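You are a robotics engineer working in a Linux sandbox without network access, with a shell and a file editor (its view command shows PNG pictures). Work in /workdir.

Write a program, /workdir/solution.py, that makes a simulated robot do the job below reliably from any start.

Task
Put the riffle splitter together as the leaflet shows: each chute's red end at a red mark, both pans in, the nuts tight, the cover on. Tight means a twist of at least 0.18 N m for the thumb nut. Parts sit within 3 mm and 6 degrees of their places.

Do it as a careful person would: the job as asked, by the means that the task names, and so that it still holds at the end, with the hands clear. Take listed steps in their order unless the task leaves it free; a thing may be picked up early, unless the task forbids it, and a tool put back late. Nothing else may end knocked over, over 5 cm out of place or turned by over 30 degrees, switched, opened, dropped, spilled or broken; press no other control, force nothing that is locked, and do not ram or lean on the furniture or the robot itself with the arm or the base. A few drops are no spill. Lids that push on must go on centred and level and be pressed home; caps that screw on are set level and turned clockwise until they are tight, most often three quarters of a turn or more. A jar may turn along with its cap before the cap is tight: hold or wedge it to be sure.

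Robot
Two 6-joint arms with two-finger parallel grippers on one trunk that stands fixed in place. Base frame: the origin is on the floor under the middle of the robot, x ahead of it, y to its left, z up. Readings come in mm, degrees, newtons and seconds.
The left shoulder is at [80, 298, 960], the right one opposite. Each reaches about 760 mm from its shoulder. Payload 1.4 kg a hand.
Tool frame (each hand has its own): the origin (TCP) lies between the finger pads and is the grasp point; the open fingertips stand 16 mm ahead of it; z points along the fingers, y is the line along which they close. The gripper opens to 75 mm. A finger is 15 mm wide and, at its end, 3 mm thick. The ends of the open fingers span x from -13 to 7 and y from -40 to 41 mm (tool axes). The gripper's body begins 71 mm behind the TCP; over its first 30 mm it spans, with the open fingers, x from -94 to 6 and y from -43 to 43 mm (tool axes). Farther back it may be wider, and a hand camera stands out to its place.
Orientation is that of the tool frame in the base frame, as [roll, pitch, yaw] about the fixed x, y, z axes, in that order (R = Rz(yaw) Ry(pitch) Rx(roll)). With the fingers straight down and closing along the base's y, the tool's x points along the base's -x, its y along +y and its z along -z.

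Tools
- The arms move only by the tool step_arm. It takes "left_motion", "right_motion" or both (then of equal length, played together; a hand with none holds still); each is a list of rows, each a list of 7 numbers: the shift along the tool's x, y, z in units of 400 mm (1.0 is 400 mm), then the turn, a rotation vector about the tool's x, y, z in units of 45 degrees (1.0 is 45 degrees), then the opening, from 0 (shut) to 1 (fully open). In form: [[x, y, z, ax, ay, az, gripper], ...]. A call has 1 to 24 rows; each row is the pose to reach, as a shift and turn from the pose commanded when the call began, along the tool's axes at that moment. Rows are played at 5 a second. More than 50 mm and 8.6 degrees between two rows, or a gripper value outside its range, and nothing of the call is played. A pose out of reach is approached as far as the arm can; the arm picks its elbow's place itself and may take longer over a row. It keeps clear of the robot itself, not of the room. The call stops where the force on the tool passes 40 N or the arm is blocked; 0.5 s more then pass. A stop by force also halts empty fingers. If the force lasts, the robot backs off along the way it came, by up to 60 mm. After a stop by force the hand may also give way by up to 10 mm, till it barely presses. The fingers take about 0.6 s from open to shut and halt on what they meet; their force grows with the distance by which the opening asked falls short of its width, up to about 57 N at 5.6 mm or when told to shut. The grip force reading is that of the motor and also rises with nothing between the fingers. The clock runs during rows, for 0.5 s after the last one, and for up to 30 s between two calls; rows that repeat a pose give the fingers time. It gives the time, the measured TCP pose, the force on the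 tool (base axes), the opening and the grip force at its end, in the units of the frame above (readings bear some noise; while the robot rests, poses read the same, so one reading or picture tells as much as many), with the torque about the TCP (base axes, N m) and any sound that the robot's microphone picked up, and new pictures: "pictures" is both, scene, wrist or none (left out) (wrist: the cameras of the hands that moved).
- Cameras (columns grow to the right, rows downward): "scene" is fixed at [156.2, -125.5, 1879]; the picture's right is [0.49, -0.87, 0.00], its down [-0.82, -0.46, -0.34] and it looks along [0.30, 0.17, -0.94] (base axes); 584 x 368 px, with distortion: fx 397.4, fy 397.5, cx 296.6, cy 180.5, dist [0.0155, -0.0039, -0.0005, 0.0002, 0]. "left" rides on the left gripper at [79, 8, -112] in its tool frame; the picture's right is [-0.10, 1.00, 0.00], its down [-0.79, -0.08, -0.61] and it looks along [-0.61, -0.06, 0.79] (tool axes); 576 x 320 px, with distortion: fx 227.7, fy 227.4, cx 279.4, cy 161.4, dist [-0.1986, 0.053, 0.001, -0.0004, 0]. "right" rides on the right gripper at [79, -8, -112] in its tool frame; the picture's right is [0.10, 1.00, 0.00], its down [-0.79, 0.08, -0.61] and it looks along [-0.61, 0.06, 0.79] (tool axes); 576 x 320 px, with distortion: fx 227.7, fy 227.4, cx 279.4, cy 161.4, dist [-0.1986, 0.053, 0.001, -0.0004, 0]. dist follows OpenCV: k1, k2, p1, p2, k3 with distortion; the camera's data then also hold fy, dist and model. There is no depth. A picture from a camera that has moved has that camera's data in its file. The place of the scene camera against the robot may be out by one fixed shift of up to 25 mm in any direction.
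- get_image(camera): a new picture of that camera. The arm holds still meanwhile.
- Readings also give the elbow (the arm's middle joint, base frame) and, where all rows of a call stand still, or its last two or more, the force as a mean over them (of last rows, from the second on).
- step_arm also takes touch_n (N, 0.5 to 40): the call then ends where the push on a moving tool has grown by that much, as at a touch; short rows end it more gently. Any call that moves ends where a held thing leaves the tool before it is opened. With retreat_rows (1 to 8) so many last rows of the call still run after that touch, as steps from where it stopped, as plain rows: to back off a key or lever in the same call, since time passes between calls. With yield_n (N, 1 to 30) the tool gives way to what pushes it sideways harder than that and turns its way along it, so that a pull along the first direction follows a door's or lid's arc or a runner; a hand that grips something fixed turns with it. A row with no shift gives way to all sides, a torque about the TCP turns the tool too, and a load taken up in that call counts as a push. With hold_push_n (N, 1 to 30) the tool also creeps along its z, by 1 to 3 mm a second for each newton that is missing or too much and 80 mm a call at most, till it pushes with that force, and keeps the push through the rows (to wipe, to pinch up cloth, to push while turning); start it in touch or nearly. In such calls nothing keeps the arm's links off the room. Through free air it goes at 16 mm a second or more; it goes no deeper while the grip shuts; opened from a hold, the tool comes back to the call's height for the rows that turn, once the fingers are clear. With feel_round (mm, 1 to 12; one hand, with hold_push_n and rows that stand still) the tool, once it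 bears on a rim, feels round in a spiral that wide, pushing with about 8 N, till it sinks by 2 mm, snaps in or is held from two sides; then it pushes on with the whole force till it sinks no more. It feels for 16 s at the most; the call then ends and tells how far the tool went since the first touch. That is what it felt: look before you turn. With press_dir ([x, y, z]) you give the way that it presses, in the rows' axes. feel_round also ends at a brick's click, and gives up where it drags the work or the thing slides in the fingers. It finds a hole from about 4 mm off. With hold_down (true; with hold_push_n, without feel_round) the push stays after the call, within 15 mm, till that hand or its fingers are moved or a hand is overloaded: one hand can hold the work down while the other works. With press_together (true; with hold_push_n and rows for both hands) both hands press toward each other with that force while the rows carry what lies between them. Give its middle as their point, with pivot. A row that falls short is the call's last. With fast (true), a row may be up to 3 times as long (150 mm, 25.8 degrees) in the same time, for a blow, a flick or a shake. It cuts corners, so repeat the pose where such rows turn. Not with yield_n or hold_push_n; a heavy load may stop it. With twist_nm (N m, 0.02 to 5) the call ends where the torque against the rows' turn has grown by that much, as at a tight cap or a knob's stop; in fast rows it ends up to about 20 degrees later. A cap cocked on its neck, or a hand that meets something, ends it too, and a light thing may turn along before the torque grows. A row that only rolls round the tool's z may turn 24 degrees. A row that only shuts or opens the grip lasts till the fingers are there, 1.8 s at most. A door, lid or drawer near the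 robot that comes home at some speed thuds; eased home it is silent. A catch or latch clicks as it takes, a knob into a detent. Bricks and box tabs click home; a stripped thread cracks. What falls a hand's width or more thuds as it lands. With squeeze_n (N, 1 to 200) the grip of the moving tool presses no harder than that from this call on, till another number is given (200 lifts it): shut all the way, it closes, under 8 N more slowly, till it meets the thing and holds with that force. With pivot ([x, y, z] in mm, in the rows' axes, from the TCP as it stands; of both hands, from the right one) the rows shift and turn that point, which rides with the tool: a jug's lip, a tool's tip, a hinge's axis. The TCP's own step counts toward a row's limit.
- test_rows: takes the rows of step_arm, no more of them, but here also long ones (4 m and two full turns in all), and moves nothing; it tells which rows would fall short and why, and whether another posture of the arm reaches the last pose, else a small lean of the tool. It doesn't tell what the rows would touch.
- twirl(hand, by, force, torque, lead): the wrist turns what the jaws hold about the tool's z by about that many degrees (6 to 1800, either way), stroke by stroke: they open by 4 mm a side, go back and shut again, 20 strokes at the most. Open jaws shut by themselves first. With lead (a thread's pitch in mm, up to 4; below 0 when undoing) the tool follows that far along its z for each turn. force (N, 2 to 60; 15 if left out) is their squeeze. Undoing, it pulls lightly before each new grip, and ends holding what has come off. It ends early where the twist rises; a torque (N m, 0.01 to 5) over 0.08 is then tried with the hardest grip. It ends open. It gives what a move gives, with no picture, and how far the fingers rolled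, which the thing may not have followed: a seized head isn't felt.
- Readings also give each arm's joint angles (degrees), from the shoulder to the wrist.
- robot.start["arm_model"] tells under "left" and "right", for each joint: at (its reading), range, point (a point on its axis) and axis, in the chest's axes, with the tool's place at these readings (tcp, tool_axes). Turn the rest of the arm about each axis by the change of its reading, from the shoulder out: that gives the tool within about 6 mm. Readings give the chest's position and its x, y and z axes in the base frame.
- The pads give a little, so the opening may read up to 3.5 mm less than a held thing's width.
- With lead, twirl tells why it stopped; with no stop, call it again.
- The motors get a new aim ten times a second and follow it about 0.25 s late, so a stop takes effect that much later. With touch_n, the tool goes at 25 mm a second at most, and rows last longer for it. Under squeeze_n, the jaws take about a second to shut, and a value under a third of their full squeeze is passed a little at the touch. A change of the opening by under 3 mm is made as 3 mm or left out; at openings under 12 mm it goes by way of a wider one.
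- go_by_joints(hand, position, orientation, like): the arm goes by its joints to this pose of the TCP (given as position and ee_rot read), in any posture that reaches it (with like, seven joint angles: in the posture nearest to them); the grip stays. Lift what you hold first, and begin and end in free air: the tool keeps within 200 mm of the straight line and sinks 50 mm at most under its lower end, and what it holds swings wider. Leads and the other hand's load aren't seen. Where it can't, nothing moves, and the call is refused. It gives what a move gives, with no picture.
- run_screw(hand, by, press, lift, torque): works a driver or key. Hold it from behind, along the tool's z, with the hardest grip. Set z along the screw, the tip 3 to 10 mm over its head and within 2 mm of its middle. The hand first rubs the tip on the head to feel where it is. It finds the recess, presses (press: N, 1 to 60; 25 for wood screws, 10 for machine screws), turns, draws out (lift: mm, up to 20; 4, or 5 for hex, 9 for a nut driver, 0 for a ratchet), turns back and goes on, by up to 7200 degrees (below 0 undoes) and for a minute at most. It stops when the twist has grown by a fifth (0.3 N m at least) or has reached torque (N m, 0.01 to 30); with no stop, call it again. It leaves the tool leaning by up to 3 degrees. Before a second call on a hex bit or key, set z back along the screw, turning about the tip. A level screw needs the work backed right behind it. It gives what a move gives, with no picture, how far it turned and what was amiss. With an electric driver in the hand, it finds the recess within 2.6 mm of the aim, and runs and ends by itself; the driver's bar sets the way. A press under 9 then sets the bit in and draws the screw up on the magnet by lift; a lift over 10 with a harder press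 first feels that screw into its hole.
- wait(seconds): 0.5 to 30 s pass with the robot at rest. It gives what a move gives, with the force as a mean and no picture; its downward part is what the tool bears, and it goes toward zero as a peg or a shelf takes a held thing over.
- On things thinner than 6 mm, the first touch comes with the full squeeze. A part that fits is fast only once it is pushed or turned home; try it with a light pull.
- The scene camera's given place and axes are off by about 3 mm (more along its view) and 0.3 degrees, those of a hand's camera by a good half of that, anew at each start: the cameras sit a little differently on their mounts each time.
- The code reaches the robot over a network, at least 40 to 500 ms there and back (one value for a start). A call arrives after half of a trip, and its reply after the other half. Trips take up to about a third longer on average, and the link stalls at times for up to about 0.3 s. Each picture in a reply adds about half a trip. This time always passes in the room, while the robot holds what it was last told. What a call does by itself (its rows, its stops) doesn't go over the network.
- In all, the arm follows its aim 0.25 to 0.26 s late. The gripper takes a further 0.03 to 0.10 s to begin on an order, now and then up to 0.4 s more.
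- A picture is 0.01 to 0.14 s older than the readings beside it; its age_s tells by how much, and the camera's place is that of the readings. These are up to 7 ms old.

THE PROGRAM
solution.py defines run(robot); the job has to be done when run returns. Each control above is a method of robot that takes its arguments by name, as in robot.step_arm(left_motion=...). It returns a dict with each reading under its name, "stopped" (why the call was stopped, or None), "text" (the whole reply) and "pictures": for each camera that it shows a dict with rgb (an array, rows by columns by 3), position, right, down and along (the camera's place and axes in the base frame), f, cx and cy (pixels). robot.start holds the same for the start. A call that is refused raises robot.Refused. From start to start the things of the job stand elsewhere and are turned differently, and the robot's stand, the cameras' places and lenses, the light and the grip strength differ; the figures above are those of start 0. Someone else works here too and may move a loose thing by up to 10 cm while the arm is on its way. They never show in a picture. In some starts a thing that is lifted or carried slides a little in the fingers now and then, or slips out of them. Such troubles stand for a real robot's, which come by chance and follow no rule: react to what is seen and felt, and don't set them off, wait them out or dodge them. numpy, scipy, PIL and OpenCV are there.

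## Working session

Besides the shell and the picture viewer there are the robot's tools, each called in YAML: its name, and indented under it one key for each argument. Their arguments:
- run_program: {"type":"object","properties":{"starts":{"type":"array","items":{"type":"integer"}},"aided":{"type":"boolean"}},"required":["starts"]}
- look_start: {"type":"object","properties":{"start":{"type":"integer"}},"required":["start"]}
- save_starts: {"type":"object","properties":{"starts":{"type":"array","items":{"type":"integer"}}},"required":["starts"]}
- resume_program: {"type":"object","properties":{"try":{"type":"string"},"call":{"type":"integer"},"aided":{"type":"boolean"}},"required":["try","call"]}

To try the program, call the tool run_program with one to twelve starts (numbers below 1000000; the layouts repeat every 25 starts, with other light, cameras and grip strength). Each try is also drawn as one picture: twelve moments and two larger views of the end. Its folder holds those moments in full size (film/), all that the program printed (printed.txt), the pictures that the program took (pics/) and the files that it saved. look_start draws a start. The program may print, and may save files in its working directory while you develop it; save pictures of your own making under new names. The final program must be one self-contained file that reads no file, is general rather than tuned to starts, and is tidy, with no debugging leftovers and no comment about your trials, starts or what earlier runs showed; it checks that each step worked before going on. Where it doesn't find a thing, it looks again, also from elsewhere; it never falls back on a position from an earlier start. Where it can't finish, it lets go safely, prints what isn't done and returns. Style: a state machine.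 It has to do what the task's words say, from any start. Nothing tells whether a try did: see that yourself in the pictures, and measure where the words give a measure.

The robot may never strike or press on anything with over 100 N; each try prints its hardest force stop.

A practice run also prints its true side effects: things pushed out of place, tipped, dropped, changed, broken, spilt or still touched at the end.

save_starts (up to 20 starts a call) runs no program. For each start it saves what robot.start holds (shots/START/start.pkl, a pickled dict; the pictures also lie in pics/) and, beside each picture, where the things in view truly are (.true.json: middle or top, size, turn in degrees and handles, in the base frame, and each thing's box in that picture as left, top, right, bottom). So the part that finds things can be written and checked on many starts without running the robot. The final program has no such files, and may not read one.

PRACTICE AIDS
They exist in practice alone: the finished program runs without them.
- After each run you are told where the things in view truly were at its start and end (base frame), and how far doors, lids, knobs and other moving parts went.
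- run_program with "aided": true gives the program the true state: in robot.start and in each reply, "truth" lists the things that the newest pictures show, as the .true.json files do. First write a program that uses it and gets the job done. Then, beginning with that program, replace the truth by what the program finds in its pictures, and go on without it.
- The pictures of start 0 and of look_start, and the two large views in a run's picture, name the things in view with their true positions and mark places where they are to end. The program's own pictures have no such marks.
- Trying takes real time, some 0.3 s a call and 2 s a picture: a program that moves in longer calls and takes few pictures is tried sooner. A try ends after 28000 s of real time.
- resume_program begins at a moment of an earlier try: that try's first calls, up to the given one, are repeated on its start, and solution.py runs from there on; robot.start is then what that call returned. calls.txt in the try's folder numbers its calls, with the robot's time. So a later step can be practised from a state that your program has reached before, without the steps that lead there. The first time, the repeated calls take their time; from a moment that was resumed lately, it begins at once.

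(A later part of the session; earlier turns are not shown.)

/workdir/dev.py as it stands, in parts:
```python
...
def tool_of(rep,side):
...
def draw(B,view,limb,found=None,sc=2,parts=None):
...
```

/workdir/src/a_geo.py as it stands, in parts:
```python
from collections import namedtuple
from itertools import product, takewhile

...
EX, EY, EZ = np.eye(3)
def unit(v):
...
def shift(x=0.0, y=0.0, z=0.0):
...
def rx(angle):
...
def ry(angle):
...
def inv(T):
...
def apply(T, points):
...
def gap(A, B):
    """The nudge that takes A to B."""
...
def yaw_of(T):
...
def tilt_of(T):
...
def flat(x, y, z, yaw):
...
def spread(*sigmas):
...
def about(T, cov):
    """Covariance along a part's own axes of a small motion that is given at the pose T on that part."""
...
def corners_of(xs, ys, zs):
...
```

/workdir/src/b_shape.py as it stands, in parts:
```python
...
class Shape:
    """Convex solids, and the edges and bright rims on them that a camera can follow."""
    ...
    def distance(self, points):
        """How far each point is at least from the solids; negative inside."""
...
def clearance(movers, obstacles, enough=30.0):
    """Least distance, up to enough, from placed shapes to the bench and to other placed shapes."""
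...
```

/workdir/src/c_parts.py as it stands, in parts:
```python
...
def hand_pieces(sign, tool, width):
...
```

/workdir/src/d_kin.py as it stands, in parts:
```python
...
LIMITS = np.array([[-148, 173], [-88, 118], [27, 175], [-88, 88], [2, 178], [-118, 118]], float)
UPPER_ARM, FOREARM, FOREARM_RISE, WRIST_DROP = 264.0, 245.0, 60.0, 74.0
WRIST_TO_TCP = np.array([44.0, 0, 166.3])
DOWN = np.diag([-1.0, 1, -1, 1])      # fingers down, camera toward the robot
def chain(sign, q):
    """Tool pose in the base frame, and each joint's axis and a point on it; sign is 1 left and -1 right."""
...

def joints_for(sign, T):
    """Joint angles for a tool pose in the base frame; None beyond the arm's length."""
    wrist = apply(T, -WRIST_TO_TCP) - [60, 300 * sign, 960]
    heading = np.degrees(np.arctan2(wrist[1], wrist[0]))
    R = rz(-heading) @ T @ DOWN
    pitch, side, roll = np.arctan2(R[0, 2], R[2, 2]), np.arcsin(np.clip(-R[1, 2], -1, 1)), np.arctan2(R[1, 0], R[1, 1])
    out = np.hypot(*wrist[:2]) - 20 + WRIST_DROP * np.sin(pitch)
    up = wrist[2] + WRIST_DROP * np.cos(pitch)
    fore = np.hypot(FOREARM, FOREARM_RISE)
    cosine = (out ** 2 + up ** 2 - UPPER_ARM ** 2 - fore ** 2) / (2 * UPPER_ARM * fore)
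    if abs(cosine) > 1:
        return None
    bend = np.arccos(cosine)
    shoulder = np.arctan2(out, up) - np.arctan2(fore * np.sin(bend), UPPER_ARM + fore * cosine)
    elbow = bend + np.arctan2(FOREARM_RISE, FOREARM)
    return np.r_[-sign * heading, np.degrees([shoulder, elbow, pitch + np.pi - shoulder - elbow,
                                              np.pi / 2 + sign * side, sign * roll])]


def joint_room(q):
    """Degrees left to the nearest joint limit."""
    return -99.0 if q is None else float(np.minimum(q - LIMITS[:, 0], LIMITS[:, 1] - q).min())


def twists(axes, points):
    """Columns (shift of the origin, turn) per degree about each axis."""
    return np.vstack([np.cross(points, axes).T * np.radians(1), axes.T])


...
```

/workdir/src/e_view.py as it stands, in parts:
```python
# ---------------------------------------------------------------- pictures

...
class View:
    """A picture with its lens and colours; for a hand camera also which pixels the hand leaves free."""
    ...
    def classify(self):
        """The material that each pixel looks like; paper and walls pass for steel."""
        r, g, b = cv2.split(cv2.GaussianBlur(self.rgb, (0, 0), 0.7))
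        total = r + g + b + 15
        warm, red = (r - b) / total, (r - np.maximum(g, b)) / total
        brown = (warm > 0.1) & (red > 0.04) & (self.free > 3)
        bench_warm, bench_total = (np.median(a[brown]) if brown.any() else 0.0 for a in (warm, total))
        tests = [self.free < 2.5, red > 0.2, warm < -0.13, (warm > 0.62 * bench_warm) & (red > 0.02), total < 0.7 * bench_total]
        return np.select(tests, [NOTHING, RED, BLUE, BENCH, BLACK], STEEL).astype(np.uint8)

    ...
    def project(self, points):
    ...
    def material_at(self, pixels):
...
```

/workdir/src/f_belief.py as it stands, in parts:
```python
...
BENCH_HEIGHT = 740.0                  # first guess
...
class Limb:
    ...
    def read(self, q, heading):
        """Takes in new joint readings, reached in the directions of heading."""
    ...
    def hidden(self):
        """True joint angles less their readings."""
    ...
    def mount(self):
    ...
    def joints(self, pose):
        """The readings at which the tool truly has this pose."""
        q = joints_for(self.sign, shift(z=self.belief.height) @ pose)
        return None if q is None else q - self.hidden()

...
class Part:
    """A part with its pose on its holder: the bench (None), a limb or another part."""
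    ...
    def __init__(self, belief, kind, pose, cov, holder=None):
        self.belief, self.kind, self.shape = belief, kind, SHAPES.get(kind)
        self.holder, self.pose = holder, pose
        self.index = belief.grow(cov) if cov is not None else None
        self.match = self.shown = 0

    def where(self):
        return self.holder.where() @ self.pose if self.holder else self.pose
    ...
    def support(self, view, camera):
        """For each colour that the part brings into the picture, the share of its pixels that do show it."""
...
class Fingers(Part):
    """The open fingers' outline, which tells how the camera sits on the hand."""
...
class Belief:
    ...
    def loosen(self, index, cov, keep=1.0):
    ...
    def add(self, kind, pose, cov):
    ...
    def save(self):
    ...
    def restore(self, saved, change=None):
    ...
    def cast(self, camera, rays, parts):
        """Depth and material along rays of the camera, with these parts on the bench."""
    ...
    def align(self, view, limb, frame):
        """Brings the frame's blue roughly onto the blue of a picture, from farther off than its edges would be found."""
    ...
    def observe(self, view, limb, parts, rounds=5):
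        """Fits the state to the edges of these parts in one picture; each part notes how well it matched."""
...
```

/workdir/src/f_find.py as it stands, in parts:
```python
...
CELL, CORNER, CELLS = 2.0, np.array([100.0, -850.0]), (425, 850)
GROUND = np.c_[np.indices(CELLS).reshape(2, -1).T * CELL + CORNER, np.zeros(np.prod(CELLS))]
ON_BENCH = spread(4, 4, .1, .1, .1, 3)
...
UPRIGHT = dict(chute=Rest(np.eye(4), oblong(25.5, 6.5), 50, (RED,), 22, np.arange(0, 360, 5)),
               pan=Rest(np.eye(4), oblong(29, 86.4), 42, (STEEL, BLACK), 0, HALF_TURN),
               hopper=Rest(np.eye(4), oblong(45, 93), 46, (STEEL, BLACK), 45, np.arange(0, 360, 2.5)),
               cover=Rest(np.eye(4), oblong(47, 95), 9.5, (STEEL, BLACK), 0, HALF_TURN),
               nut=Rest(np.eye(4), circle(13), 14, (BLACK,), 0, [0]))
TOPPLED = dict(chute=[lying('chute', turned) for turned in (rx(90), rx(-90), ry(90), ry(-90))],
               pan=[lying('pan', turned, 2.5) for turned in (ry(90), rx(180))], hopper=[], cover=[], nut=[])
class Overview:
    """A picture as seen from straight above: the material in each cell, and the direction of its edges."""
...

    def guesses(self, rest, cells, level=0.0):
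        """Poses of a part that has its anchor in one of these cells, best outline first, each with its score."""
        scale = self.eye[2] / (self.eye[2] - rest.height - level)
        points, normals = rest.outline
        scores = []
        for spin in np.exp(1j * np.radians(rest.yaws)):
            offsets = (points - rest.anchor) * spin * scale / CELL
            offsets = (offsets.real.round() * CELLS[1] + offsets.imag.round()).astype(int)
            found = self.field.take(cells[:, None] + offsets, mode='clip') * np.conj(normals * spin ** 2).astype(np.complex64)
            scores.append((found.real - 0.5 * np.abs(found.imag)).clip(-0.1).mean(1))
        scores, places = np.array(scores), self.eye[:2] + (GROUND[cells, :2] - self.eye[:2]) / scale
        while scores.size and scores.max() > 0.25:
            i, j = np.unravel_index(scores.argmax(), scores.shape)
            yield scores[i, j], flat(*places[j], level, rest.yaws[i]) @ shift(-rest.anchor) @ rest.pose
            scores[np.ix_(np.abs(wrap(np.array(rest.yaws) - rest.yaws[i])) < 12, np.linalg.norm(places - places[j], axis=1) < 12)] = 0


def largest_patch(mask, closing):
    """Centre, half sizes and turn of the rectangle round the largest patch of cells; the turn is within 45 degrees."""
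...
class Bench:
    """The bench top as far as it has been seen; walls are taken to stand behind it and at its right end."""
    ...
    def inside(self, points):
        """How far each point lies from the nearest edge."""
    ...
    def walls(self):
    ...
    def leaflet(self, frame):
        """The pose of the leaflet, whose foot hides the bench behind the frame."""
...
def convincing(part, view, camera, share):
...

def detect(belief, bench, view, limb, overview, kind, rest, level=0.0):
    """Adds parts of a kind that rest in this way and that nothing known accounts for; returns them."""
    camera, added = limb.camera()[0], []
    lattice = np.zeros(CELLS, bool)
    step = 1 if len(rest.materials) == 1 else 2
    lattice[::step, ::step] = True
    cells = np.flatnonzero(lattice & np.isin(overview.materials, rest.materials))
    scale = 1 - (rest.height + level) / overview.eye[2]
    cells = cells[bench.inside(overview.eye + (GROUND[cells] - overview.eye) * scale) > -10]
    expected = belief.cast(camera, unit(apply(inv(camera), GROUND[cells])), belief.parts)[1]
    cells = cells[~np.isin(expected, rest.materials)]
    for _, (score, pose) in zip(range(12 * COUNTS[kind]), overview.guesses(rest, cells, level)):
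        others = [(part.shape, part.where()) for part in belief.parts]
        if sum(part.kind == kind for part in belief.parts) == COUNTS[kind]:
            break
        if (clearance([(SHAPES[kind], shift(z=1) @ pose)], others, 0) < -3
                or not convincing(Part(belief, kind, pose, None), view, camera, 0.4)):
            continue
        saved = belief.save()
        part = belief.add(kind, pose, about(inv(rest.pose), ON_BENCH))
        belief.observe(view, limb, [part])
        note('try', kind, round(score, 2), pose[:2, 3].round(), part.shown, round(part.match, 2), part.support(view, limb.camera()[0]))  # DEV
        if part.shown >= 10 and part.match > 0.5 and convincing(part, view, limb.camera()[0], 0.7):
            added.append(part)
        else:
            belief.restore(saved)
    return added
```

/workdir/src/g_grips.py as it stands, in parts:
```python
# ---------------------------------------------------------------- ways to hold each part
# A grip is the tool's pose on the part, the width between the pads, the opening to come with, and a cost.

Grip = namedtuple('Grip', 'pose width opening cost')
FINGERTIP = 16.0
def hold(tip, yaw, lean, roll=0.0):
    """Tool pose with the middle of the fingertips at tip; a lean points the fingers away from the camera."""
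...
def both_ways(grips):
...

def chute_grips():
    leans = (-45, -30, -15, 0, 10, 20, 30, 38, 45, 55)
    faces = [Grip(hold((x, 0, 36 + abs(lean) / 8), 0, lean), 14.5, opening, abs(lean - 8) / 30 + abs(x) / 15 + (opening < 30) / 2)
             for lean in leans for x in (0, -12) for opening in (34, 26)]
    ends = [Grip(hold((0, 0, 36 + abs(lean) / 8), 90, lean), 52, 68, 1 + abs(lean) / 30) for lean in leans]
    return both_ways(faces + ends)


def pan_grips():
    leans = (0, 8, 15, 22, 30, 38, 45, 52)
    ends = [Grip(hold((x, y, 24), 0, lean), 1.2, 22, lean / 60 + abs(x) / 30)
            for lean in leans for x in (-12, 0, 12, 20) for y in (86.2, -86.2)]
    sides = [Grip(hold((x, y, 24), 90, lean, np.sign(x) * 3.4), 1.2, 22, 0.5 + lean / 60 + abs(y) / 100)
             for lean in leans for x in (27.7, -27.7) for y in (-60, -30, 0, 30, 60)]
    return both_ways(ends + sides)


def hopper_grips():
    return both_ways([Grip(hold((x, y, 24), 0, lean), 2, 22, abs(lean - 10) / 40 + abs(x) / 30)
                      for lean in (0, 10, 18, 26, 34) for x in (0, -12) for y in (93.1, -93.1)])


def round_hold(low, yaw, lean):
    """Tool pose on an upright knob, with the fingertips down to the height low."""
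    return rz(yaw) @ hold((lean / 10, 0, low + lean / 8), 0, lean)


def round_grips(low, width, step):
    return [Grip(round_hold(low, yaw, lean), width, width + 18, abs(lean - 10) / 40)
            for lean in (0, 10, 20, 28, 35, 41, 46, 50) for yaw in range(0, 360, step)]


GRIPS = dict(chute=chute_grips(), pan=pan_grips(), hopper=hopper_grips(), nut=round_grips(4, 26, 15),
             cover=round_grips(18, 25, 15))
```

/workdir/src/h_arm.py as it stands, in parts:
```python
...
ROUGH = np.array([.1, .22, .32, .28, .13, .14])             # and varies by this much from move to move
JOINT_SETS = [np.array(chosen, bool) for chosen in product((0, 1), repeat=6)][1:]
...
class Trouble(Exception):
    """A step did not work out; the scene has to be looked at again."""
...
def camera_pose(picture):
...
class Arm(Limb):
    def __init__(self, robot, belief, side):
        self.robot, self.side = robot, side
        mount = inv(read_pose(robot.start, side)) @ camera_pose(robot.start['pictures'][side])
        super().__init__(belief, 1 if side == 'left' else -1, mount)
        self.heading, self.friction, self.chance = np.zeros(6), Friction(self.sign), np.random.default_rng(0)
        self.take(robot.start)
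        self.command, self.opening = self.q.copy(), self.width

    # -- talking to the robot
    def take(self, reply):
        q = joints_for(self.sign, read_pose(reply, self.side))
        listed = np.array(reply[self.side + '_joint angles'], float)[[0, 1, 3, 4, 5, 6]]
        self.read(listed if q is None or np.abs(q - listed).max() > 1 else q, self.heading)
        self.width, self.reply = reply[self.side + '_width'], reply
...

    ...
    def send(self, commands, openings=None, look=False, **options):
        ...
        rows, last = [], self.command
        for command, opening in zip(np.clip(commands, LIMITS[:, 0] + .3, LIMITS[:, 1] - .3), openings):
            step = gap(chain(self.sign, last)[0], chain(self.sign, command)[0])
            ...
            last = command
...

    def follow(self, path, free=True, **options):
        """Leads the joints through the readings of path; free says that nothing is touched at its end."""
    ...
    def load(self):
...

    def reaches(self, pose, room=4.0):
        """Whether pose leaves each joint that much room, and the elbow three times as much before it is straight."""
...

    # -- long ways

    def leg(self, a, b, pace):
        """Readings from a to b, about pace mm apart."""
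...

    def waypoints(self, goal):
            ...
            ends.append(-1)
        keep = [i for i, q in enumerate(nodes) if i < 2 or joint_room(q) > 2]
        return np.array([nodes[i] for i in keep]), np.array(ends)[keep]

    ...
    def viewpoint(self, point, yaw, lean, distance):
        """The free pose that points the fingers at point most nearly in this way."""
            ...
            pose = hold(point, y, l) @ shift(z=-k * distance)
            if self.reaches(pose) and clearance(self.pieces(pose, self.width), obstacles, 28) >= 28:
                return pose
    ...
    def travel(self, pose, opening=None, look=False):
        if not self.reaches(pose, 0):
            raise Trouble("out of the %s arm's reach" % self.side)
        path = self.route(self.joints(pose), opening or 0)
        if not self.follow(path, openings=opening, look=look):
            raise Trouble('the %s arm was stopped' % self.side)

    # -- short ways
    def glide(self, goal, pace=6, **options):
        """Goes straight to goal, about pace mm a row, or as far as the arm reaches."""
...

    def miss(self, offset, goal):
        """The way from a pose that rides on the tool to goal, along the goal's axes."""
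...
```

```bash
cd /workdir; python3 - <<'E'
p='src/e_view.py'; s=open(p).read()
s=s.replace('''        tests = [self.free < 2.5, red > 0.2, warm < -0.13, (warm > 0.62 * bench_warm) & (red > 0.02), total < 0.7 * bench_total]
''','''        bench = (warm > 0.62 * bench_warm) & (red > 0.02) & (r - b > 0.42 * bench_warm * bench_total)
        tests = [self.free < 2.5, red > 0.2, warm < -0.13, bench, total < 0.7 * bench_total]
''')
open(p,'w').write(s)

p='src/d_kin.py'; s=open(p).read()
a=s.index('def joints_for'); b=s.index('def twists')
s=s[:a]+'''def joints_for(sign, T):
    """Joint angles for a tool pose in the base frame, or for a stack of them; NaN beyond the arm's length."""
    x, y, z = np.moveaxis(T[..., :3, 3] - T[..., :3, :3] @ WRIST_TO_TCP - [60, 300 * sign, 960], -1, 0)
    heading = np.arctan2(y, x)
    c, s, R = np.cos(heading)[..., None], np.sin(heading)[..., None], (T @ DOWN)[..., :3, :3]
    ahead, left = c * R[..., 0, :] + s * R[..., 1, :], c * R[..., 1, :] - s * R[..., 0, :]
    pitch, roll = np.arctan2(ahead[..., 2], R[..., 2, 2]), np.arctan2(left[..., 0], left[..., 1])
    side = np.arcsin(np.clip(-left[..., 2], -1, 1))
    out, up = np.hypot(x, y) - 20 + WRIST_DROP * np.sin(pitch), z + WRIST_DROP * np.cos(pitch)
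    fore = np.hypot(FOREARM, FOREARM_RISE)
    cosine = (out ** 2 + up ** 2 - UPPER_ARM ** 2 - fore ** 2) / (2 * UPPER_ARM * fore)
    bend = np.arccos(np.where(np.abs(cosine) > 1, np.nan, cosine))
    shoulder = np.arctan2(out, up) - np.arctan2(fore * np.sin(bend), UPPER_ARM + fore * cosine)
    elbow = bend + np.arctan2(FOREARM_RISE, FOREARM)
    return np.degrees(np.stack([-sign * heading, shoulder, elbow, pitch + np.pi - shoulder - elbow,
                                np.pi / 2 + sign * side, sign * roll], -1))


def joint_room(q):
    """Degrees left to the nearest joint limit; those to a straight elbow count a third."""
    return np.nan_to_num(np.minimum((q - LIMITS[:, 0]) / (1, 1, 3, 1, 1, 1), LIMITS[:, 1] - q).min(-1), nan=-99)


'''+s[b:]
open(p,'w').write(s)

p='src/f_belief.py'; s=open(p).read()
s=s.replace('''        q = joints_for(self.sign, shift(z=self.belief.height) @ pose)
        return None if q is None else q - self.hidden()''','''        return joints_for(self.sign, shift(z=self.belief.height) @ pose) - self.hidden()''')
s=s.replace('''        self.match = self.shown = 0
''','''        self.match = self.shown = 0
        self.seat = None
''')
open(p,'w').write(s)

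p='src/h_arm.py'; s=open(p).read()
s=s.replace("self.read(listed if q is None or np.abs(q - listed).max() > 1 else q, self.heading)","self.read(q if np.abs(q - listed).max() < 1 else listed, self.heading)")
s=s.replace("np.clip(commands, LIMITS[:, 0] + .3, LIMITS[:, 1] - .3)","np.clip(commands, LIMITS[:, 0] + 1, LIMITS[:, 1] - 1)")
a=s.index('    def reaches('); b=s.index('    # -- long ways')
s=s[:a]+'''    def room(self, poses):
        return joint_room(self.joints(poses))

'''+s[b:]
s=s.replace("if i < 2 or joint_room(q) > 2]","if i < 2 or joint_room(q) > 1.5]")
s=s.replace("if self.reaches(pose) and","if self.room(pose) > 4 and").replace("if not self.reaches(pose, 0):","if self.room(pose) < 0:")
s=s.replace('''        if not self.follow(path, openings=opening, look=look):
            raise Trouble('the %s arm was stopped' % self.side)
''','''        self.parked = False
        if not self.follow(path, openings=opening, look=look):
            raise Trouble('the %s arm was stopped' % self.side)

    def park(self):
        if not self.parked:
            self.travel(hold((250, 420 * self.sign, 250), 0, 0))
            self.parked = True
''')
s=s.replace("self.command, self.opening = self.q.copy(), self.width","self.command, self.opening, self.parked = self.q.copy(), self.width, False")
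a=s.index('    def miss(self')
s=s[:a]+'''    def rise(self, height, **options):
        """Goes straight up, drawing back only as far as the reach demands."""
        here = self.where()
        home = unit([*(np.array([60, 300 * self.sign]) - here[:2, 3]), 0])
        goals = [shift(*(home * back + height * EZ)) @ here for back in (0, 3, 6, 10, 15, 25)]
        return self.glide(next((goal for goal in goals if self.room(goal) > 1), goals[0]), 8, **options)


class Guide:
    """Steers a pose that rides on the tool, or on the part in it, to goals that are given on another part."""

    def __init__(self, arm, carrier, point, base, tolerance):
        self.arm, self.carrier, self.point, self.base, self.tolerance = arm, carrier, point, base, np.array(tolerance)

    def where(self):
        return inv(self.base.where()) @ self.carrier.where() @ self.point

    def tool(self, goal):
        return self.base.where() @ goal @ inv(self.carrier.where() @ self.point) @ self.arm.where()

    def miss(self, goal):
        """The way to goal, along the goal's axes."""
        return gap(inv(goal) @ self.where(), np.eye(4))

    def steer(self, goal, **options):
        """One short step to goal, made with those joints that promise to end nearest to it."""
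        arm = self.arm
        _, axes, points = chain(arm.sign, arm.q + arm.hidden())
        local = inv(self.base.where() @ goal) @ shift(z=-arm.belief.height)
        rates = twists(axes @ local[:3, :3].T, apply(local, points) - (inv(goal) @ self.where())[:3, 3]) / self.tolerance[:, None]
        wanted, best = self.miss(goal) / self.tolerance, (np.inf, None)
        for chosen in JOINT_SETS:
            step, part = np.zeros(6), rates[:, chosen]
            step[chosen] = np.linalg.solve(part.T @ part + 0.02 * np.eye(chosen.sum()), part.T @ wanted)
            scatter = ROUGH * np.where(step * arm.heading > 0, 0.3, 0.7) * chosen
            cost = np.sum((wanted - rates @ step) ** 2) + np.sum((rates * scatter) ** 2)
            if cost < best[0] and joint_room(arm.q + step) > 0:
                best = cost, step
        if best[1] is None or not arm.follow(arm.leg(arm.q, arm.q + best[1], 2.5), **options):
            raise Trouble('the %s arm could not go on' % arm.side)

    def settle(self, goal, slack, tries=5):
        """Steers until each part of the miss is within slack."""
        for _ in range(tries):
            if np.all(np.abs(self.miss(goal)) < slack):
                break
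            self.steer(goal)

    def trace(self, goals, **options):
        """Passes through goals, one a row."""
        path = [self.arm.joints(self.tool(goal)) for goal in goals]
        return self.arm.follow([q for q in path if joint_room(q) > 0], **options)
'''
open(p,'w').write(s)

p='src/g_grips.py'; s=open(p).read()
s=s.replace("Grip = namedtuple('Grip', 'pose width opening cost')","Grip = namedtuple('Grip', 'pose width opening cost fitting')")
s=s.replace("# A grip is the tool's pose on the part, the width between the pads, the opening to come with, and a cost.","# A grip is the tool's pose on the part, the width between the pads, the opening to come with, a cost,\n# and whether it will do for fitting the part or only for moving it about the bench.")
a=s.index('def chute_grips'); b=s.index('def round_hold')
s=s[:a]+'''def chute_grips():
    leans = (-55, -45, -30, -15, 0, 10, 20, 30, 38, 45, 55)
    faces = [Grip(hold((x, 0, 36 + abs(lean) / 8), 0, lean), 14.5, opening, abs(lean - 10) / 30 + abs(x) / 15 + (opening < 30) / 2, True)
             for lean in leans for x in (0, -12) for opening in (34, 26)]
    ends = [Grip(hold((0, 0, 36 + abs(lean) / 8), 90, lean), 52, 68, 1 + abs(lean) / 30, False) for lean in leans]
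    return both_ways(faces + ends)


def pan_grips():
    leans = (0, 8, 15, 22, 30, 38, 45, 52)
    ends = [Grip(hold((x, y, 24), 0, lean), 2, 22, lean / 60 + abs(x) / 30, True)
            for lean in leans for x in (-12, 0, 12, 20) for y in (86.2, -86.2)]
    sides = [Grip(hold((x, y, 24), 90, lean, np.sign(x) * 3.4), 2, 22, 0.5 + lean / 60 + abs(y) / 100, False)
             for lean in leans for x in (27.7, -27.7) for y in (-60, -30, 0, 30, 60)]
    return both_ways(ends + sides)


def hopper_grips():
    return both_ways([Grip(hold((x, y, 24), 0, lean), 2, 22, abs(lean - 10) / 40 + abs(x) / 30, True)
                      for lean in (0, 10, 18, 26, 34) for x in (0, -12) for y in (93.1, -93.1)])


'''+s[b:]
s=s.replace("width + 18, abs(lean - 10) / 40)","width + 18, abs(lean - 10) / 40, True)").rstrip()+'\n'
open(p,'w').write(s)
E
cat > src/i_plan.py <<'E'


# ---------------------------------------------------------------- choosing the next move
# A seat is a place on the frame; poses are the ways in which a part may lie in it. A move takes a part
# with one arm and grip to a goal: one of a seat's poses, or (with no seat) a place on the bench from
# which it can be taken anew. A pan may be set down short of its seat by along, and is then pushed home.

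Seat = namedtuple('Seat', 'name kind poses')
Move = namedtuple('Move', 'cost part arm grip seat goal along')
HOVER = 36.0
PAN_SHORT = 78.0


def leaflet_steps(far_first):
    """The seats in the leaflet's order; those of one step may be filled in any order."""
    chutes = [[Seat('chute %d' % (i + 1), 'chute', [flat(0, SLOT_PITCH * (4.5 - i), SLOT_FLOOR, 180 * (i % 2))])
               for i in range(first, 10, 2)] for first in ((0, 1) if far_first else (1, 0))]
    pans = [Seat(name, 'pan', [flat(k * BAY_X, 0, PLATE_TOP, yaw) for yaw in (0, 180)]) for name, k in (('far pan', 1), ('near pan', -1))]
    nuts = [Seat(name, 'nut', [flat(0, k * STUD_Y, NUT_LOOSE, yaw) for yaw in range(0, 360, 15)])
            for name, k in (('left nut', 1), ('right nut', -1))]
    hopper, cover = (Seat(kind, kind, [flat(0, 0, z, yaw) for yaw in (0, 180)]) for kind, z in (('hopper', SHELF_TOP), ('cover', COVER_SEAT)))
    return [pans, *chutes, [hopper], nuts, [cover]]


def grip_end(goal, grip):
    """1 if the hand is at the left end of a part that lies at goal on the frame, else -1."""
    return 1 if (goal @ grip.pose)[1, 3] > goal[1, 3] else -1


def pan_slope(along):
    """The slope of a pan with its front in the bay and its bottom on the bay's end rim."""
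    return np.degrees((RIM_TOP - PLATE_TOP) / (PAN_END + 89 - along)) if along > 2 else 0.0


def way_in(kind, goal, end, along):
    """Poses on the frame that a part passes on its way to goal; it is let go in the last one."""
    if kind == 'chute':
        return [shift(3, goal[1, 3], 126) @ ry(-10) @ shift(0, -goal[1, 3], -SLOT_FLOOR + 5) @ goal, shift(z=14) @ goal]
    if kind == 'pan':
        front = goal[:3, 3] - end * PAN_END * EY
        return [shift(*front) @ shift(x * np.sign(goal[0, 3]), end * y, z) @ rx(end * slope) @ shift(*-front) @ goal
                for x, y, z, slope in ((10, max(along, 9), 30, 8), (0, max(along, 9), 0, 8), (0, along, 0, pan_slope(along)))]
    return [shift(z=HOVER) @ goal, goal]


def strain(room, least):
    """The cost of leaving the joints this little room; infinite below least."""
    return np.where(room < least, np.inf, np.clip(9 - room, 0, None) ** 2 / 18)


class Planner:
    """Finds the cheapest move that brings a loose part to, or nearer to, one of some seats."""

    def __init__(self, arms, frame, bench, failures):
        self.arms, self.frame, self.bench, self.failures = arms, frame, bench, failures
        self.belief, self.known = frame.belief, {}

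    def squeeze(self, arm, tool, opening, part, fingers=True):
        """The cost of how near the hand comes to things other than part; infinite if too near."""
        key = (arm, (tool * 100).round().astype(int).tobytes(), opening, part)
        if key not in self.known:
            others = self.belief.walls + [(other.shape, other.where()) for other in self.belief.parts if other is not part]
            pieces = hand_pieces(arm.sign, tool, opening)
            body = clearance(pieces[2:], others, 16)
            tips = clearance(pieces[:2], others, 7) if fingers and body > 4 else 7
            self.known[key] = np.inf if body < 4 or tips < 1.5 else (16 - body) ** 2 / 50 + (7 - tips) ** 2 / 15
        return self.known[key]

    def reach_costs(self, arm, poses, grips):
        """Costs, as far as the joints go, of each grip on a part at each of these poses."""
        tools = poses[:, None] @ np.array([grip.pose for grip in grips])
        room = np.minimum(arm.room(tools), arm.room(shift(z=HOVER) @ tools) + 1)
        return strain(room, 2) + [grip.cost for grip in grips]

    def room_cost(self, arm, part, pose, grip):
        return sum(self.squeeze(arm, shift(z=z) @ pose @ grip.pose, grip.opening, part) / share for z, share in ((0, 1), (HOVER, 3)))

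    def takes(self, part):
        """Ways (cost, arm, index of the grip) in which the joints could take a part, cheapest first."""
        if part.holder in self.arms:
            return [(0.0, part.holder, self.index_of(part))]
        costs = [(cost + self.failures[part, arm, i] + 0.3 * self.failures[part], arm, i) for arm in self.arms
                 for i, cost in enumerate(self.reach_costs(arm, part.where()[None], GRIPS[part.kind])[0]) if cost < np.inf]
        return sorted(costs, key=lambda way: way[0])

    def take_cost(self, arm, part, grip):
        return 0.0 if part.holder is arm else self.room_cost(arm, part, part.where(), grip)

    def fits(self, seats):
        """Moves without a part, by arm and index of the grip, in which the joints could fill these seats."""
        kind, found = seats[0].kind, defaultdict(list)
        for seat, along in product(seats, (0.0, PAN_SHORT) if kind == 'pan' else (0.0,)):
            for goal, arm, end in product(seat.poses, self.arms, (1, -1)):
                chosen = [(i, grip) for i, grip in enumerate(GRIPS[kind]) if grip.fitting and grip_end(goal, grip) == end]
                if not chosen or (along and not self.pushes(goal, end, along)):
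                    continue
                poses = self.frame.where() @ np.array(way_in(kind, goal, end, along))
                costs = strain(arm.room(poses[:, None] @ np.array([grip.pose for _, grip in chosen])).min(0), 3)
                for (i, grip), cost in zip(chosen, costs + along / 50 + 0.3 * self.failures[seat.name]):
                    if cost < np.inf:
                        found[arm, i].append(Move(cost, None, arm, grip, seat, goal, along))
        return {key: sorted(moves, key=lambda move: move.cost) for key, moves in found.items()}

    def fit_cost(self, move, part):
        kind = move.seat.kind
        poses = way_in(kind, move.goal, grip_end(move.goal, move.grip), move.along)[1:]
        return max(self.squeeze(move.arm, self.frame.where() @ pose @ move.grip.pose, move.grip.width + 14,
                                part if part.holder else None, kind != 'chute') for pose in poses)

    def pushes(self, goal, end, along):
        """The best way (cost, arm, pose of the fingertips' leading edge on the tool) to push a pan home, or None."""
        key = (goal[0, 3], end, round(along, -1))
        if key not in self.known:
            ways = []
            for arm, yaw, lean, roll in product(self.arms, range(-30, 31, 10), (0, 8, 16, 24, 32), (30, 40, 50, 60)):
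                tool = hold((0, 0, 0), end * yaw, lean, -end * roll)
                tips = apply(tool, corners_of((-8, 6.5), (-6, 6), (FINGERTIP,)))
                tool = shift(*-tips[end * tips[:, 1] < (end * tips[:, 1]).min() + 1].mean(0)) @ tool
                poses = np.array([self.frame.where() @ shift(goal[0, 3], end * (PAN_END + y), 33) @ tool for y in (-6, along + 12)])
                ways.append((strain(arm.room(poses).min(), 3) + abs(yaw) / 60, arm, inv(tool), poses))
            pans = [part for part in self.belief.parts if part.seat is None and part.holder is self.frame] + [None]
            ways = [(cost + max(self.squeeze(arm, pose, 6, pans[0]) for pose in poses), arm, tip)
                    for cost, arm, tip, poses in ways if cost < np.inf]
            self.known[key] = min((way for way in ways if way[0] < np.inf), key=lambda way: way[0], default=None)
        return self.known[key]

    def direct(self, parts, fits):
        options = sorted(((cost + move.cost, part, move) for part in parts for cost, arm, i in self.takes(part)
                          for move in fits.get((arm, i), ())), key=lambda option: option[0])
        best = None
        for cost, part, move in options:
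            if best and cost > best.cost:
                break
            cost += self.take_cost(move.arm, part, move.grip)
            cost += self.fit_cost(move, part) if cost < np.inf else 0
            if cost < (best.cost if best else np.inf):
                best = move._replace(cost=cost, part=part)
        return best

    def spots(self, part):
        """Upright poses on the bench with free room round them, and their costs."""
        others = self.belief.walls + [(other.shape, other.where()) for other in self.belief.parts if other is not part]
        x, y = self.bench.half
        places = apply(self.bench.pose, corners_of(np.arange(30 - x, x, 28), np.arange(30 - y, y, 35), (0,)))
        near = np.min([shape.distance(apply(inv(pose), places + 4 * EZ)) for shape, pose in others], axis=0)
        places = places[near > part.shape.high[:2].min() + 16]
        yaws = (0,) if part.kind == 'nut' else range(0, 360, 20)
        poses = np.array([flat(*place, yaw) for place in places for yaw in yaws])
        corners = corners_of(*zip(part.shape.low, part.shape.high))
        edge = self.bench.inside(corners @ poses[:, :3, :3].transpose(0, 2, 1) + poses[:, None, :3, 3]).min(1)
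        way = sum(np.linalg.norm(poses[:, :2, 3] - other.where()[:2, 3], axis=1) for other in (part, self.frame))
        keep = edge > 14
        return poses[keep], (way / 400 + np.clip(45 - edge, 0, None) / 20)[keep], others

    def staged(self, part, fits):
        """A move to a place on the bench from which one of fits can take the part; with no fits, to any place."""
        grips = GRIPS[part.kind]
        firsts = [(cost + self.take_cost(arm, part, grips[i]), arm, i) for cost, arm, i in self.takes(part)]
        seconds = [(min((move.cost + self.fit_cost(move, part) for move in moves[:8]), default=np.inf), *key)
                   for key, moves in fits.items()] if fits else firsts
        poses, costs, others = self.spots(part)
        tables = []
        for ways in (firsts, seconds):
            ways = [way for way in ways if way[0] < np.inf]
            if not ways or not len(poses):
                return None
            tables.append((ways, np.hstack([cost + self.reach_costs(arm, poses, grips[i:i + 1]) for cost, arm, i in ways])))
        costs = costs + sum(table.min(1) for _, table in tables)
        best = None
        for n in np.argsort(costs)[:400]:
            if costs[n] >= (best.cost - 0.5 if best else np.inf):
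                break
            room = clearance([(part.shape, shift(z=26) @ poses[n])], [(s, shift(z=26) @ T) for s, T in others], 26)
            if room < 13:
                continue
            chosen = [min(((table[n, k] - table[n].min() + self.room_cost(ways[k][1], part, poses[n], grips[ways[k][2]]), k)
                           for k in np.argsort(table[n])[:8] if table[n, k] < np.inf)) for ways, table in tables]
            cost = costs[n] + (26 - room) / 10 + chosen[0][0] + chosen[1][0]
            if cost < (best.cost if best else np.inf):
                _, arm, i = tables[0][0][chosen[0][1]]
                best = Move(cost, part, arm, grips[i], None, poses[n], 0.0)
        return best

    def choose(self, seats):
        parts = [part for part in self.belief.parts if part.kind == seats[0].kind and part.seat is None]
        fits = self.fits(seats)
        best = self.direct(parts, fits)
        if best and best.cost < 5:
            return best
        parts.sort(key=lambda part: min((way[0] for way in self.takes(part)), default=np.inf))
        for part in parts:
            move = self.staged(part, fits) if fits else None
            if move:
                return best if best and best.cost < move.cost + 1.5 else move
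        return best
E
sed -i 's/^from collections import namedtuple/from collections import Counter, defaultdict, namedtuple/' src/a_geo.py
sed -i 's/            return \[(0.0, part.holder, self.index_of(part))\]/            return [(0.0, part.holder, i) for i, grip in enumerate(GRIPS[part.kind]) if grip is part.holder.grip]/' src/i_plan.py
sed -i 's/self.command, self.opening, self.parked = self.q.copy(), self.width, False/self.command, self.opening, self.parked, self.grip = self.q.copy(), self.width, False, None/' src/h_arm.py
cat > src/j_eyes.py <<'E'


# ---------------------------------------------------------------- looking about

SAME = np.eye(4)
RESTING = spread(.5, .5, .05, .05, .05, .5)
FRAME_VIEWS = (((-126, 90, 175), -15, 8), ((-82, 114, 150), -45, 16), ((-118, -10, 130), 0, 16))     # aim, yaw, lean
SIDE_VIEWS = (((-50, 280), 0, 0), ((170, 330), 0, 24), ((30, 420), 30, 8), ((90, 220), -30, 16), ((-110, 400), 0, 0),
              ((-120, 60), -30, 0), ((200, 430), 15, 32), ((100, 60), -30, 24))


def slab(height):
    s = Shape(5000)
    s.box((0, 1200), (-1000, 1000), (-1, height), NOTHING, False)
    return s, SAME


class Eyes:
    """Keeps the belief in step with what the cameras show."""

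    def __init__(self, robot):
        self.robot, self.belief, self.bench = robot, Belief(BENCH_HEIGHT), Bench()
        self.arms = [Arm(robot, self.belief, side) for side in ('left', 'right')]
        self.frame, self.far_first = None, True

    def parts(self, kind):
        return [part for part in self.belief.parts if part.kind == kind]

    def missing(self):
        return [kind for kind, count in COUNTS.items() if len(self.parts(kind)) < count]

    def use(self, arm):
        """Clears the way for this arm."""
        for other in self.arms:
            if other is not arm:
                other.park()

    def wary(self, unknown):
        """Sets the walls; while things are unknown the hands also keep well above the bench."""
        self.belief.walls = [self.bench.walls()] * bool(self.parts('leaflet')) + [slab(60)] * unknown

    def look(self, arm):
        view = arm.view()
        found = self.belief.observe(view, arm, self.belief.parts)
        snap(self.belief, view, arm, found, sys._getframe(1).f_code.co_name)  # DEV
        return view

    def look_at(self, arm, point, yaw, lean, distance):
        arm.travel(arm.viewpoint(point, yaw, lean, distance), 0, look=True)
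        return self.look(arm)

    def review(self, arm, view, toppled=False):
        """Forgets the loose parts that the picture belies, and finds missing ones in it."""
        camera = arm.camera()[0]
        for part in [part for part in self.belief.parts if part.holder is None and part.kind in COUNTS]:
            shares = part.support(view, camera)
            if shares and part.match < 0.5 and min(shares.values()) < 0.4:
                note('GONE', part.kind, part.pose[:2, 3], part.shown, part.match, shares)  # DEV
                self.belief.parts.remove(part)
        overview = Overview(view, camera) if self.missing() else None
        for rests in ({kind: [rest] for kind, rest in UPRIGHT.items()}, TOPPLED)[:1 + toppled]:
            for kind in self.missing():
                for part in detect(self.belief, self.bench, view, arm, overview, kind, rests[kind]):
                    note('found', kind, part.pose[:3, 3].round(), round(yaw_of(part.pose)), round(tilt_of(part.pose)))  # DEV
                    self.belief.loosen(part.index, RESTING)

    def spot_frame(self):
        """Finds the frame's blue plate roughly, from above or else from a hand."""
        for camera in ('scene', 'scene', 'left', 'right'):
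            picture = self.robot.get_image(camera=camera)['pictures'][camera]
            arm = next((arm for arm in self.arms if arm.side == camera), None)
            view = View(picture, arm.mount(), arm.width) if arm else View(picture)
            patch = largest_patch(Overview(view, shift(z=-self.belief.height - PLATE_TOP) @ camera_pose(picture)).materials == BLUE, 7)
            if patch and np.all(np.abs(patch[1] - (100, 150)) < (30, 45)):
                return self.belief.add('frame', patch[0], spread(20, 20, .05, .05, .05, 3))
            self.use(None)
        raise Trouble('the frame is not to be seen')

    def fix_frame(self, arm):
        """Looks at the frame from three sides, which also tells the arm's hidden errors."""
        self.use(arm)
        for aim, yaw, lean in FRAME_VIEWS:
            arm.travel(arm.viewpoint(self.frame.pose[:3, 3] + np.multiply(aim, (1, arm.sign, 1)), yaw * arm.sign, lean, 40), 0, look=True)
            view, saved = arm.view(), self.belief.save()
            self.belief.align(view, arm, self.frame)
            found = self.belief.observe(view, arm, self.belief.parts, 8)
            snap(self.belief, view, arm, found, 'fix')  # DEV
            if self.frame.match < 0.5:
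                self.belief.restore(saved)
                continue
            self.bench.add(Overview(view, arm.camera()[0]))
            label = view.project(apply(inv(arm.camera()[0]) @ self.frame.pose, corners_of((-80, -72, -64), (104, 112, 120), (PLATE_TOP,))))
            self.label_votes += np.float32([0, -1, 1, 0, 0, 0])[view.material_at(label[None])].sum()
            arm.fixed = True
        if not arm.fixed:
            raise Trouble('the %s camera does not make out the frame' % arm.side)

    def sweep(self, arm, views, least=0, toppled=False):
        """Looks over an arm's side of the bench, at least from so many places, until nothing is missing."""
        for count, (aim, yaw, lean) in enumerate(views):
            if count >= least and not self.missing():
                break
            self.use(arm)
            view = self.look_at(arm, self.frame.pose[:3, 3] + (aim[0], aim[1] * arm.sign, 0), yaw * arm.sign, lean, 150)
            if least:
                self.bench.add(Overview(view, arm.camera()[0]))
                self.wary(True)
            self.review(arm, view, toppled)

    def survey(self):
        self.wary(True)
        for arm in self.arms:
            if not arm.fixed and arm.width > 70:
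                self.belief.observe(arm.view(), arm, [Fingers(arm, arm.width)])
        self.frame = self.frame or self.spot_frame()
        for arm in self.arms[::-1]:
            self.fix_frame(arm)
            if not self.parts('leaflet'):
                self.belief.add('leaflet', self.bench.leaflet(self.frame.pose), spread(5, 5, .05, .05, .05, 1))
            self.sweep(arm, SIDE_VIEWS[:2], 2)
        self.wary(False)
E
python3 - <<'E'
p='/workdir/src/j_eyes.py'; s=open(p).read()
s=s.replace("self.frame, self.far_first = None, True","self.frame, self.label_votes = None, 0.0"); open(p,'w').write(s)
p='/workdir/src/h_arm.py'; s=open(p).read()
s=s.replace("self.command, self.opening, self.parked, self.grip = self.q.copy(), self.width, False, None","self.command, self.opening = self.q.copy(), self.width\n        self.parked, self.fixed, self.grip = False, False, None"); open(p,'w').write(s)
p='/workdir/src/f_find.py'; s=open(p).read()
a=s.index('def detect(')
s=s[:a]+'''def guesses(belief, bench, camera, overview, rest, level):
    """Scored poses for a part that rests in this way on something level, where nothing known accounts for the picture."""
    lattice = np.zeros(CELLS, bool)
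    step = len(rest.materials)
    lattice[::step, ::step] = True
    cells = np.flatnonzero(lattice & np.isin(overview.materials, rest.materials))
    scale = 1 - (rest.height + level) / overview.eye[2]
    cells = cells[bench.inside(overview.eye + (GROUND[cells] - overview.eye) * scale) > -10]
    expected = belief.cast(camera, unit(apply(inv(camera), GROUND[cells])), belief.parts)[1]
    return overview.outlines(rest, cells[~np.isin(expected, rest.materials)], level)


def detect(belief, bench, view, limb, overview, kind, rests, level=0.0):
    """Adds the parts of a kind that the picture shows and that are not yet known; returns them."""
    camera, added = limb.camera()[0], []
    options = [(*guess, rest) for rest in rests
               for guess in islice(guesses(belief, bench, camera, overview, rest, level), 6 * COUNTS[kind] + 4)]
    for score, pose, rest in sorted(options, key=lambda option: -option[0]):
        others = [(part.shape, part.where()) for part in belief.parts]
        if sum(part.kind == kind for part in belief.parts) == COUNTS[kind]:
            break
        if (clearance([(SHAPES[kind], shift(z=1) @ pose)], others, 0) < -3
                or not convincing(Part(belief, kind, pose, None), view, camera, 0.4)):
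            continue
        saved = belief.save()
        part = belief.add(kind, pose, about(inv(rest.pose), ON_BENCH))
        belief.observe(view, limb, [part])
        note('try', kind, round(score, 2), pose[:2, 3].round(), part.shown, round(part.match, 2), np.array(list(part.support(view, limb.camera()[0]).values())))  # DEV
        if part.shown >= 10 and part.match > 0.4 and score + part.match > 0.9 and convincing(part, view, limb.camera()[0], 0.68):
            added.append(part)
        else:
            belief.restore(saved)
    return added
'''
s=s.replace("    def guesses(self, rest, cells, level=0.0):","    def outlines(self, rest, cells, level):").replace("scores.max() > 0.25","scores.max() > 0.3")
open(p,'w').write(s)
E
sed -i 's/^from itertools import product, takewhile/from itertools import islice, product, takewhile/' src/a_geo.py
mv src/j_hands.py old_hands.py
cat > devlog.py <<'E'
# dev-only: a robot wrapper that logs, and overlays of every observation
class Logged:
    def __init__(self, robot):
        self.r=robot; self.start=robot.start; self.Refused=robot.Refused; self.n=0; self.t=0; self.clock=robot.start['clock']; self.last=robot.start
        self.tape=open('tape.pkl','wb'); pickle.dump(dict(robot.start),self.tape)
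    def __getattr__(self, name):
        f=getattr(self.r,name)
        def call(**k):
            t=time.time(); rep=f(**k); self.t+=time.time()-t; self.n+=1; self.clock=rep.get('clock',self.clock); self.last=rep
            pickle.dump({a:(b if a!='pictures' or not b else {c:{**p,'rgb':None} for c,p in b.items()}) for a,b in rep.items() if a!='truth'},self.tape); self.tape.flush()
            if rep.get('stopped'): note('STOPPED',rep['stopped'][:90])
            for key in rep:
                if key not in self.start and key not in ('stopped','text','pictures') and 'mean' not in key: note('KEY',key,str(rep[key])[:90])
            return rep
        return call
LOG=open(os.environ.get('DEVLOG','log.txt'),'w'); ROB=[None]; SHOT=[0]; T0=time.time(); OBS=os.environ.get('DEVOBS','obs')
def note(*a):
    print(f'[{ROB[0].n} {ROB[0].clock:.0f}s {time.time()-T0:.0f}r]' if ROB[0] else '',*[np.round(x,2) if isinstance(x,(np.ndarray,float)) else x for x in a],file=LOG,flush=True)
def snap(B,view,limb,found,tag=''):
    os.makedirs(OBS,exist_ok=True); SHOT[0]+=1
    im=draw(B,view,limb,found)[::-1,::-1,::-1].copy(); cv2.putText(im,f'{SHOT[0]} {tag}',(5,25),0,.8,(0,255,255),2)
    cv2.imwrite(f'{OBS}/{SHOT[0]:03d}.jpg',im,[1,85])
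    note('pic',SHOT[0],tag,' '.join(f'{p.kind[:2]}:{p.shown}/{p.match:.2f}' for p,*_ in found))
def which_start():
    return int(os.getcwd().split('start')[-1].split('_')[0])
def dump_state(E,name='state.pkl'):
    pickle.dump(dict(parts=[(p.kind,p.where()) for p in E.belief.parts],bench=(E.bench.pose,E.bench.half),errors=[a.errors for a in E.arms],height=E.belief.height,label=E.label_votes),open(name,'wb'))
E
cat > solution.py <<'E'
exec(open('/workdir/dev.py').read()); exec(open('/workdir/devlog.py').read())
def run(robot):
    robot=ROB[0]=Logged(robot); E=Eyes(robot)
    try:
        E.survey(); note('MISSING',E.missing())
        E.wary(True)
        for arm in E.arms: E.sweep(arm,SIDE_VIEWS[2:])
    except Trouble as e: note('TROUBLE',e)
    note('END',E.missing()); dump_state(E)
E
cat > t20.py <<'E'
exec(open('dev.py').read())
r0=pickle.load(open('shots/3/start.pkl','rb')); T=tool_of(r0,'left'); print(joints_for(1,T),r0['left_joint angles'],joint_room(joints_for(1,np.array([T,shift(900)@T]))))
t=time.time(); [joints_for(1,T) for _ in range(1000)]; print(time.time()-t)
E
python3 t20.py; df -h /workdir | tail -1
```

```text
[13.02  9.55 85.41 84.96 90.53 12.62] [13.0, 9.5, 0.0, 85.5, 84.9, 90.5, 12.6] [  3.04 -99.  ]
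0.04135322570800781
/dev/vda        252G  2.3G   79G   3% /
```

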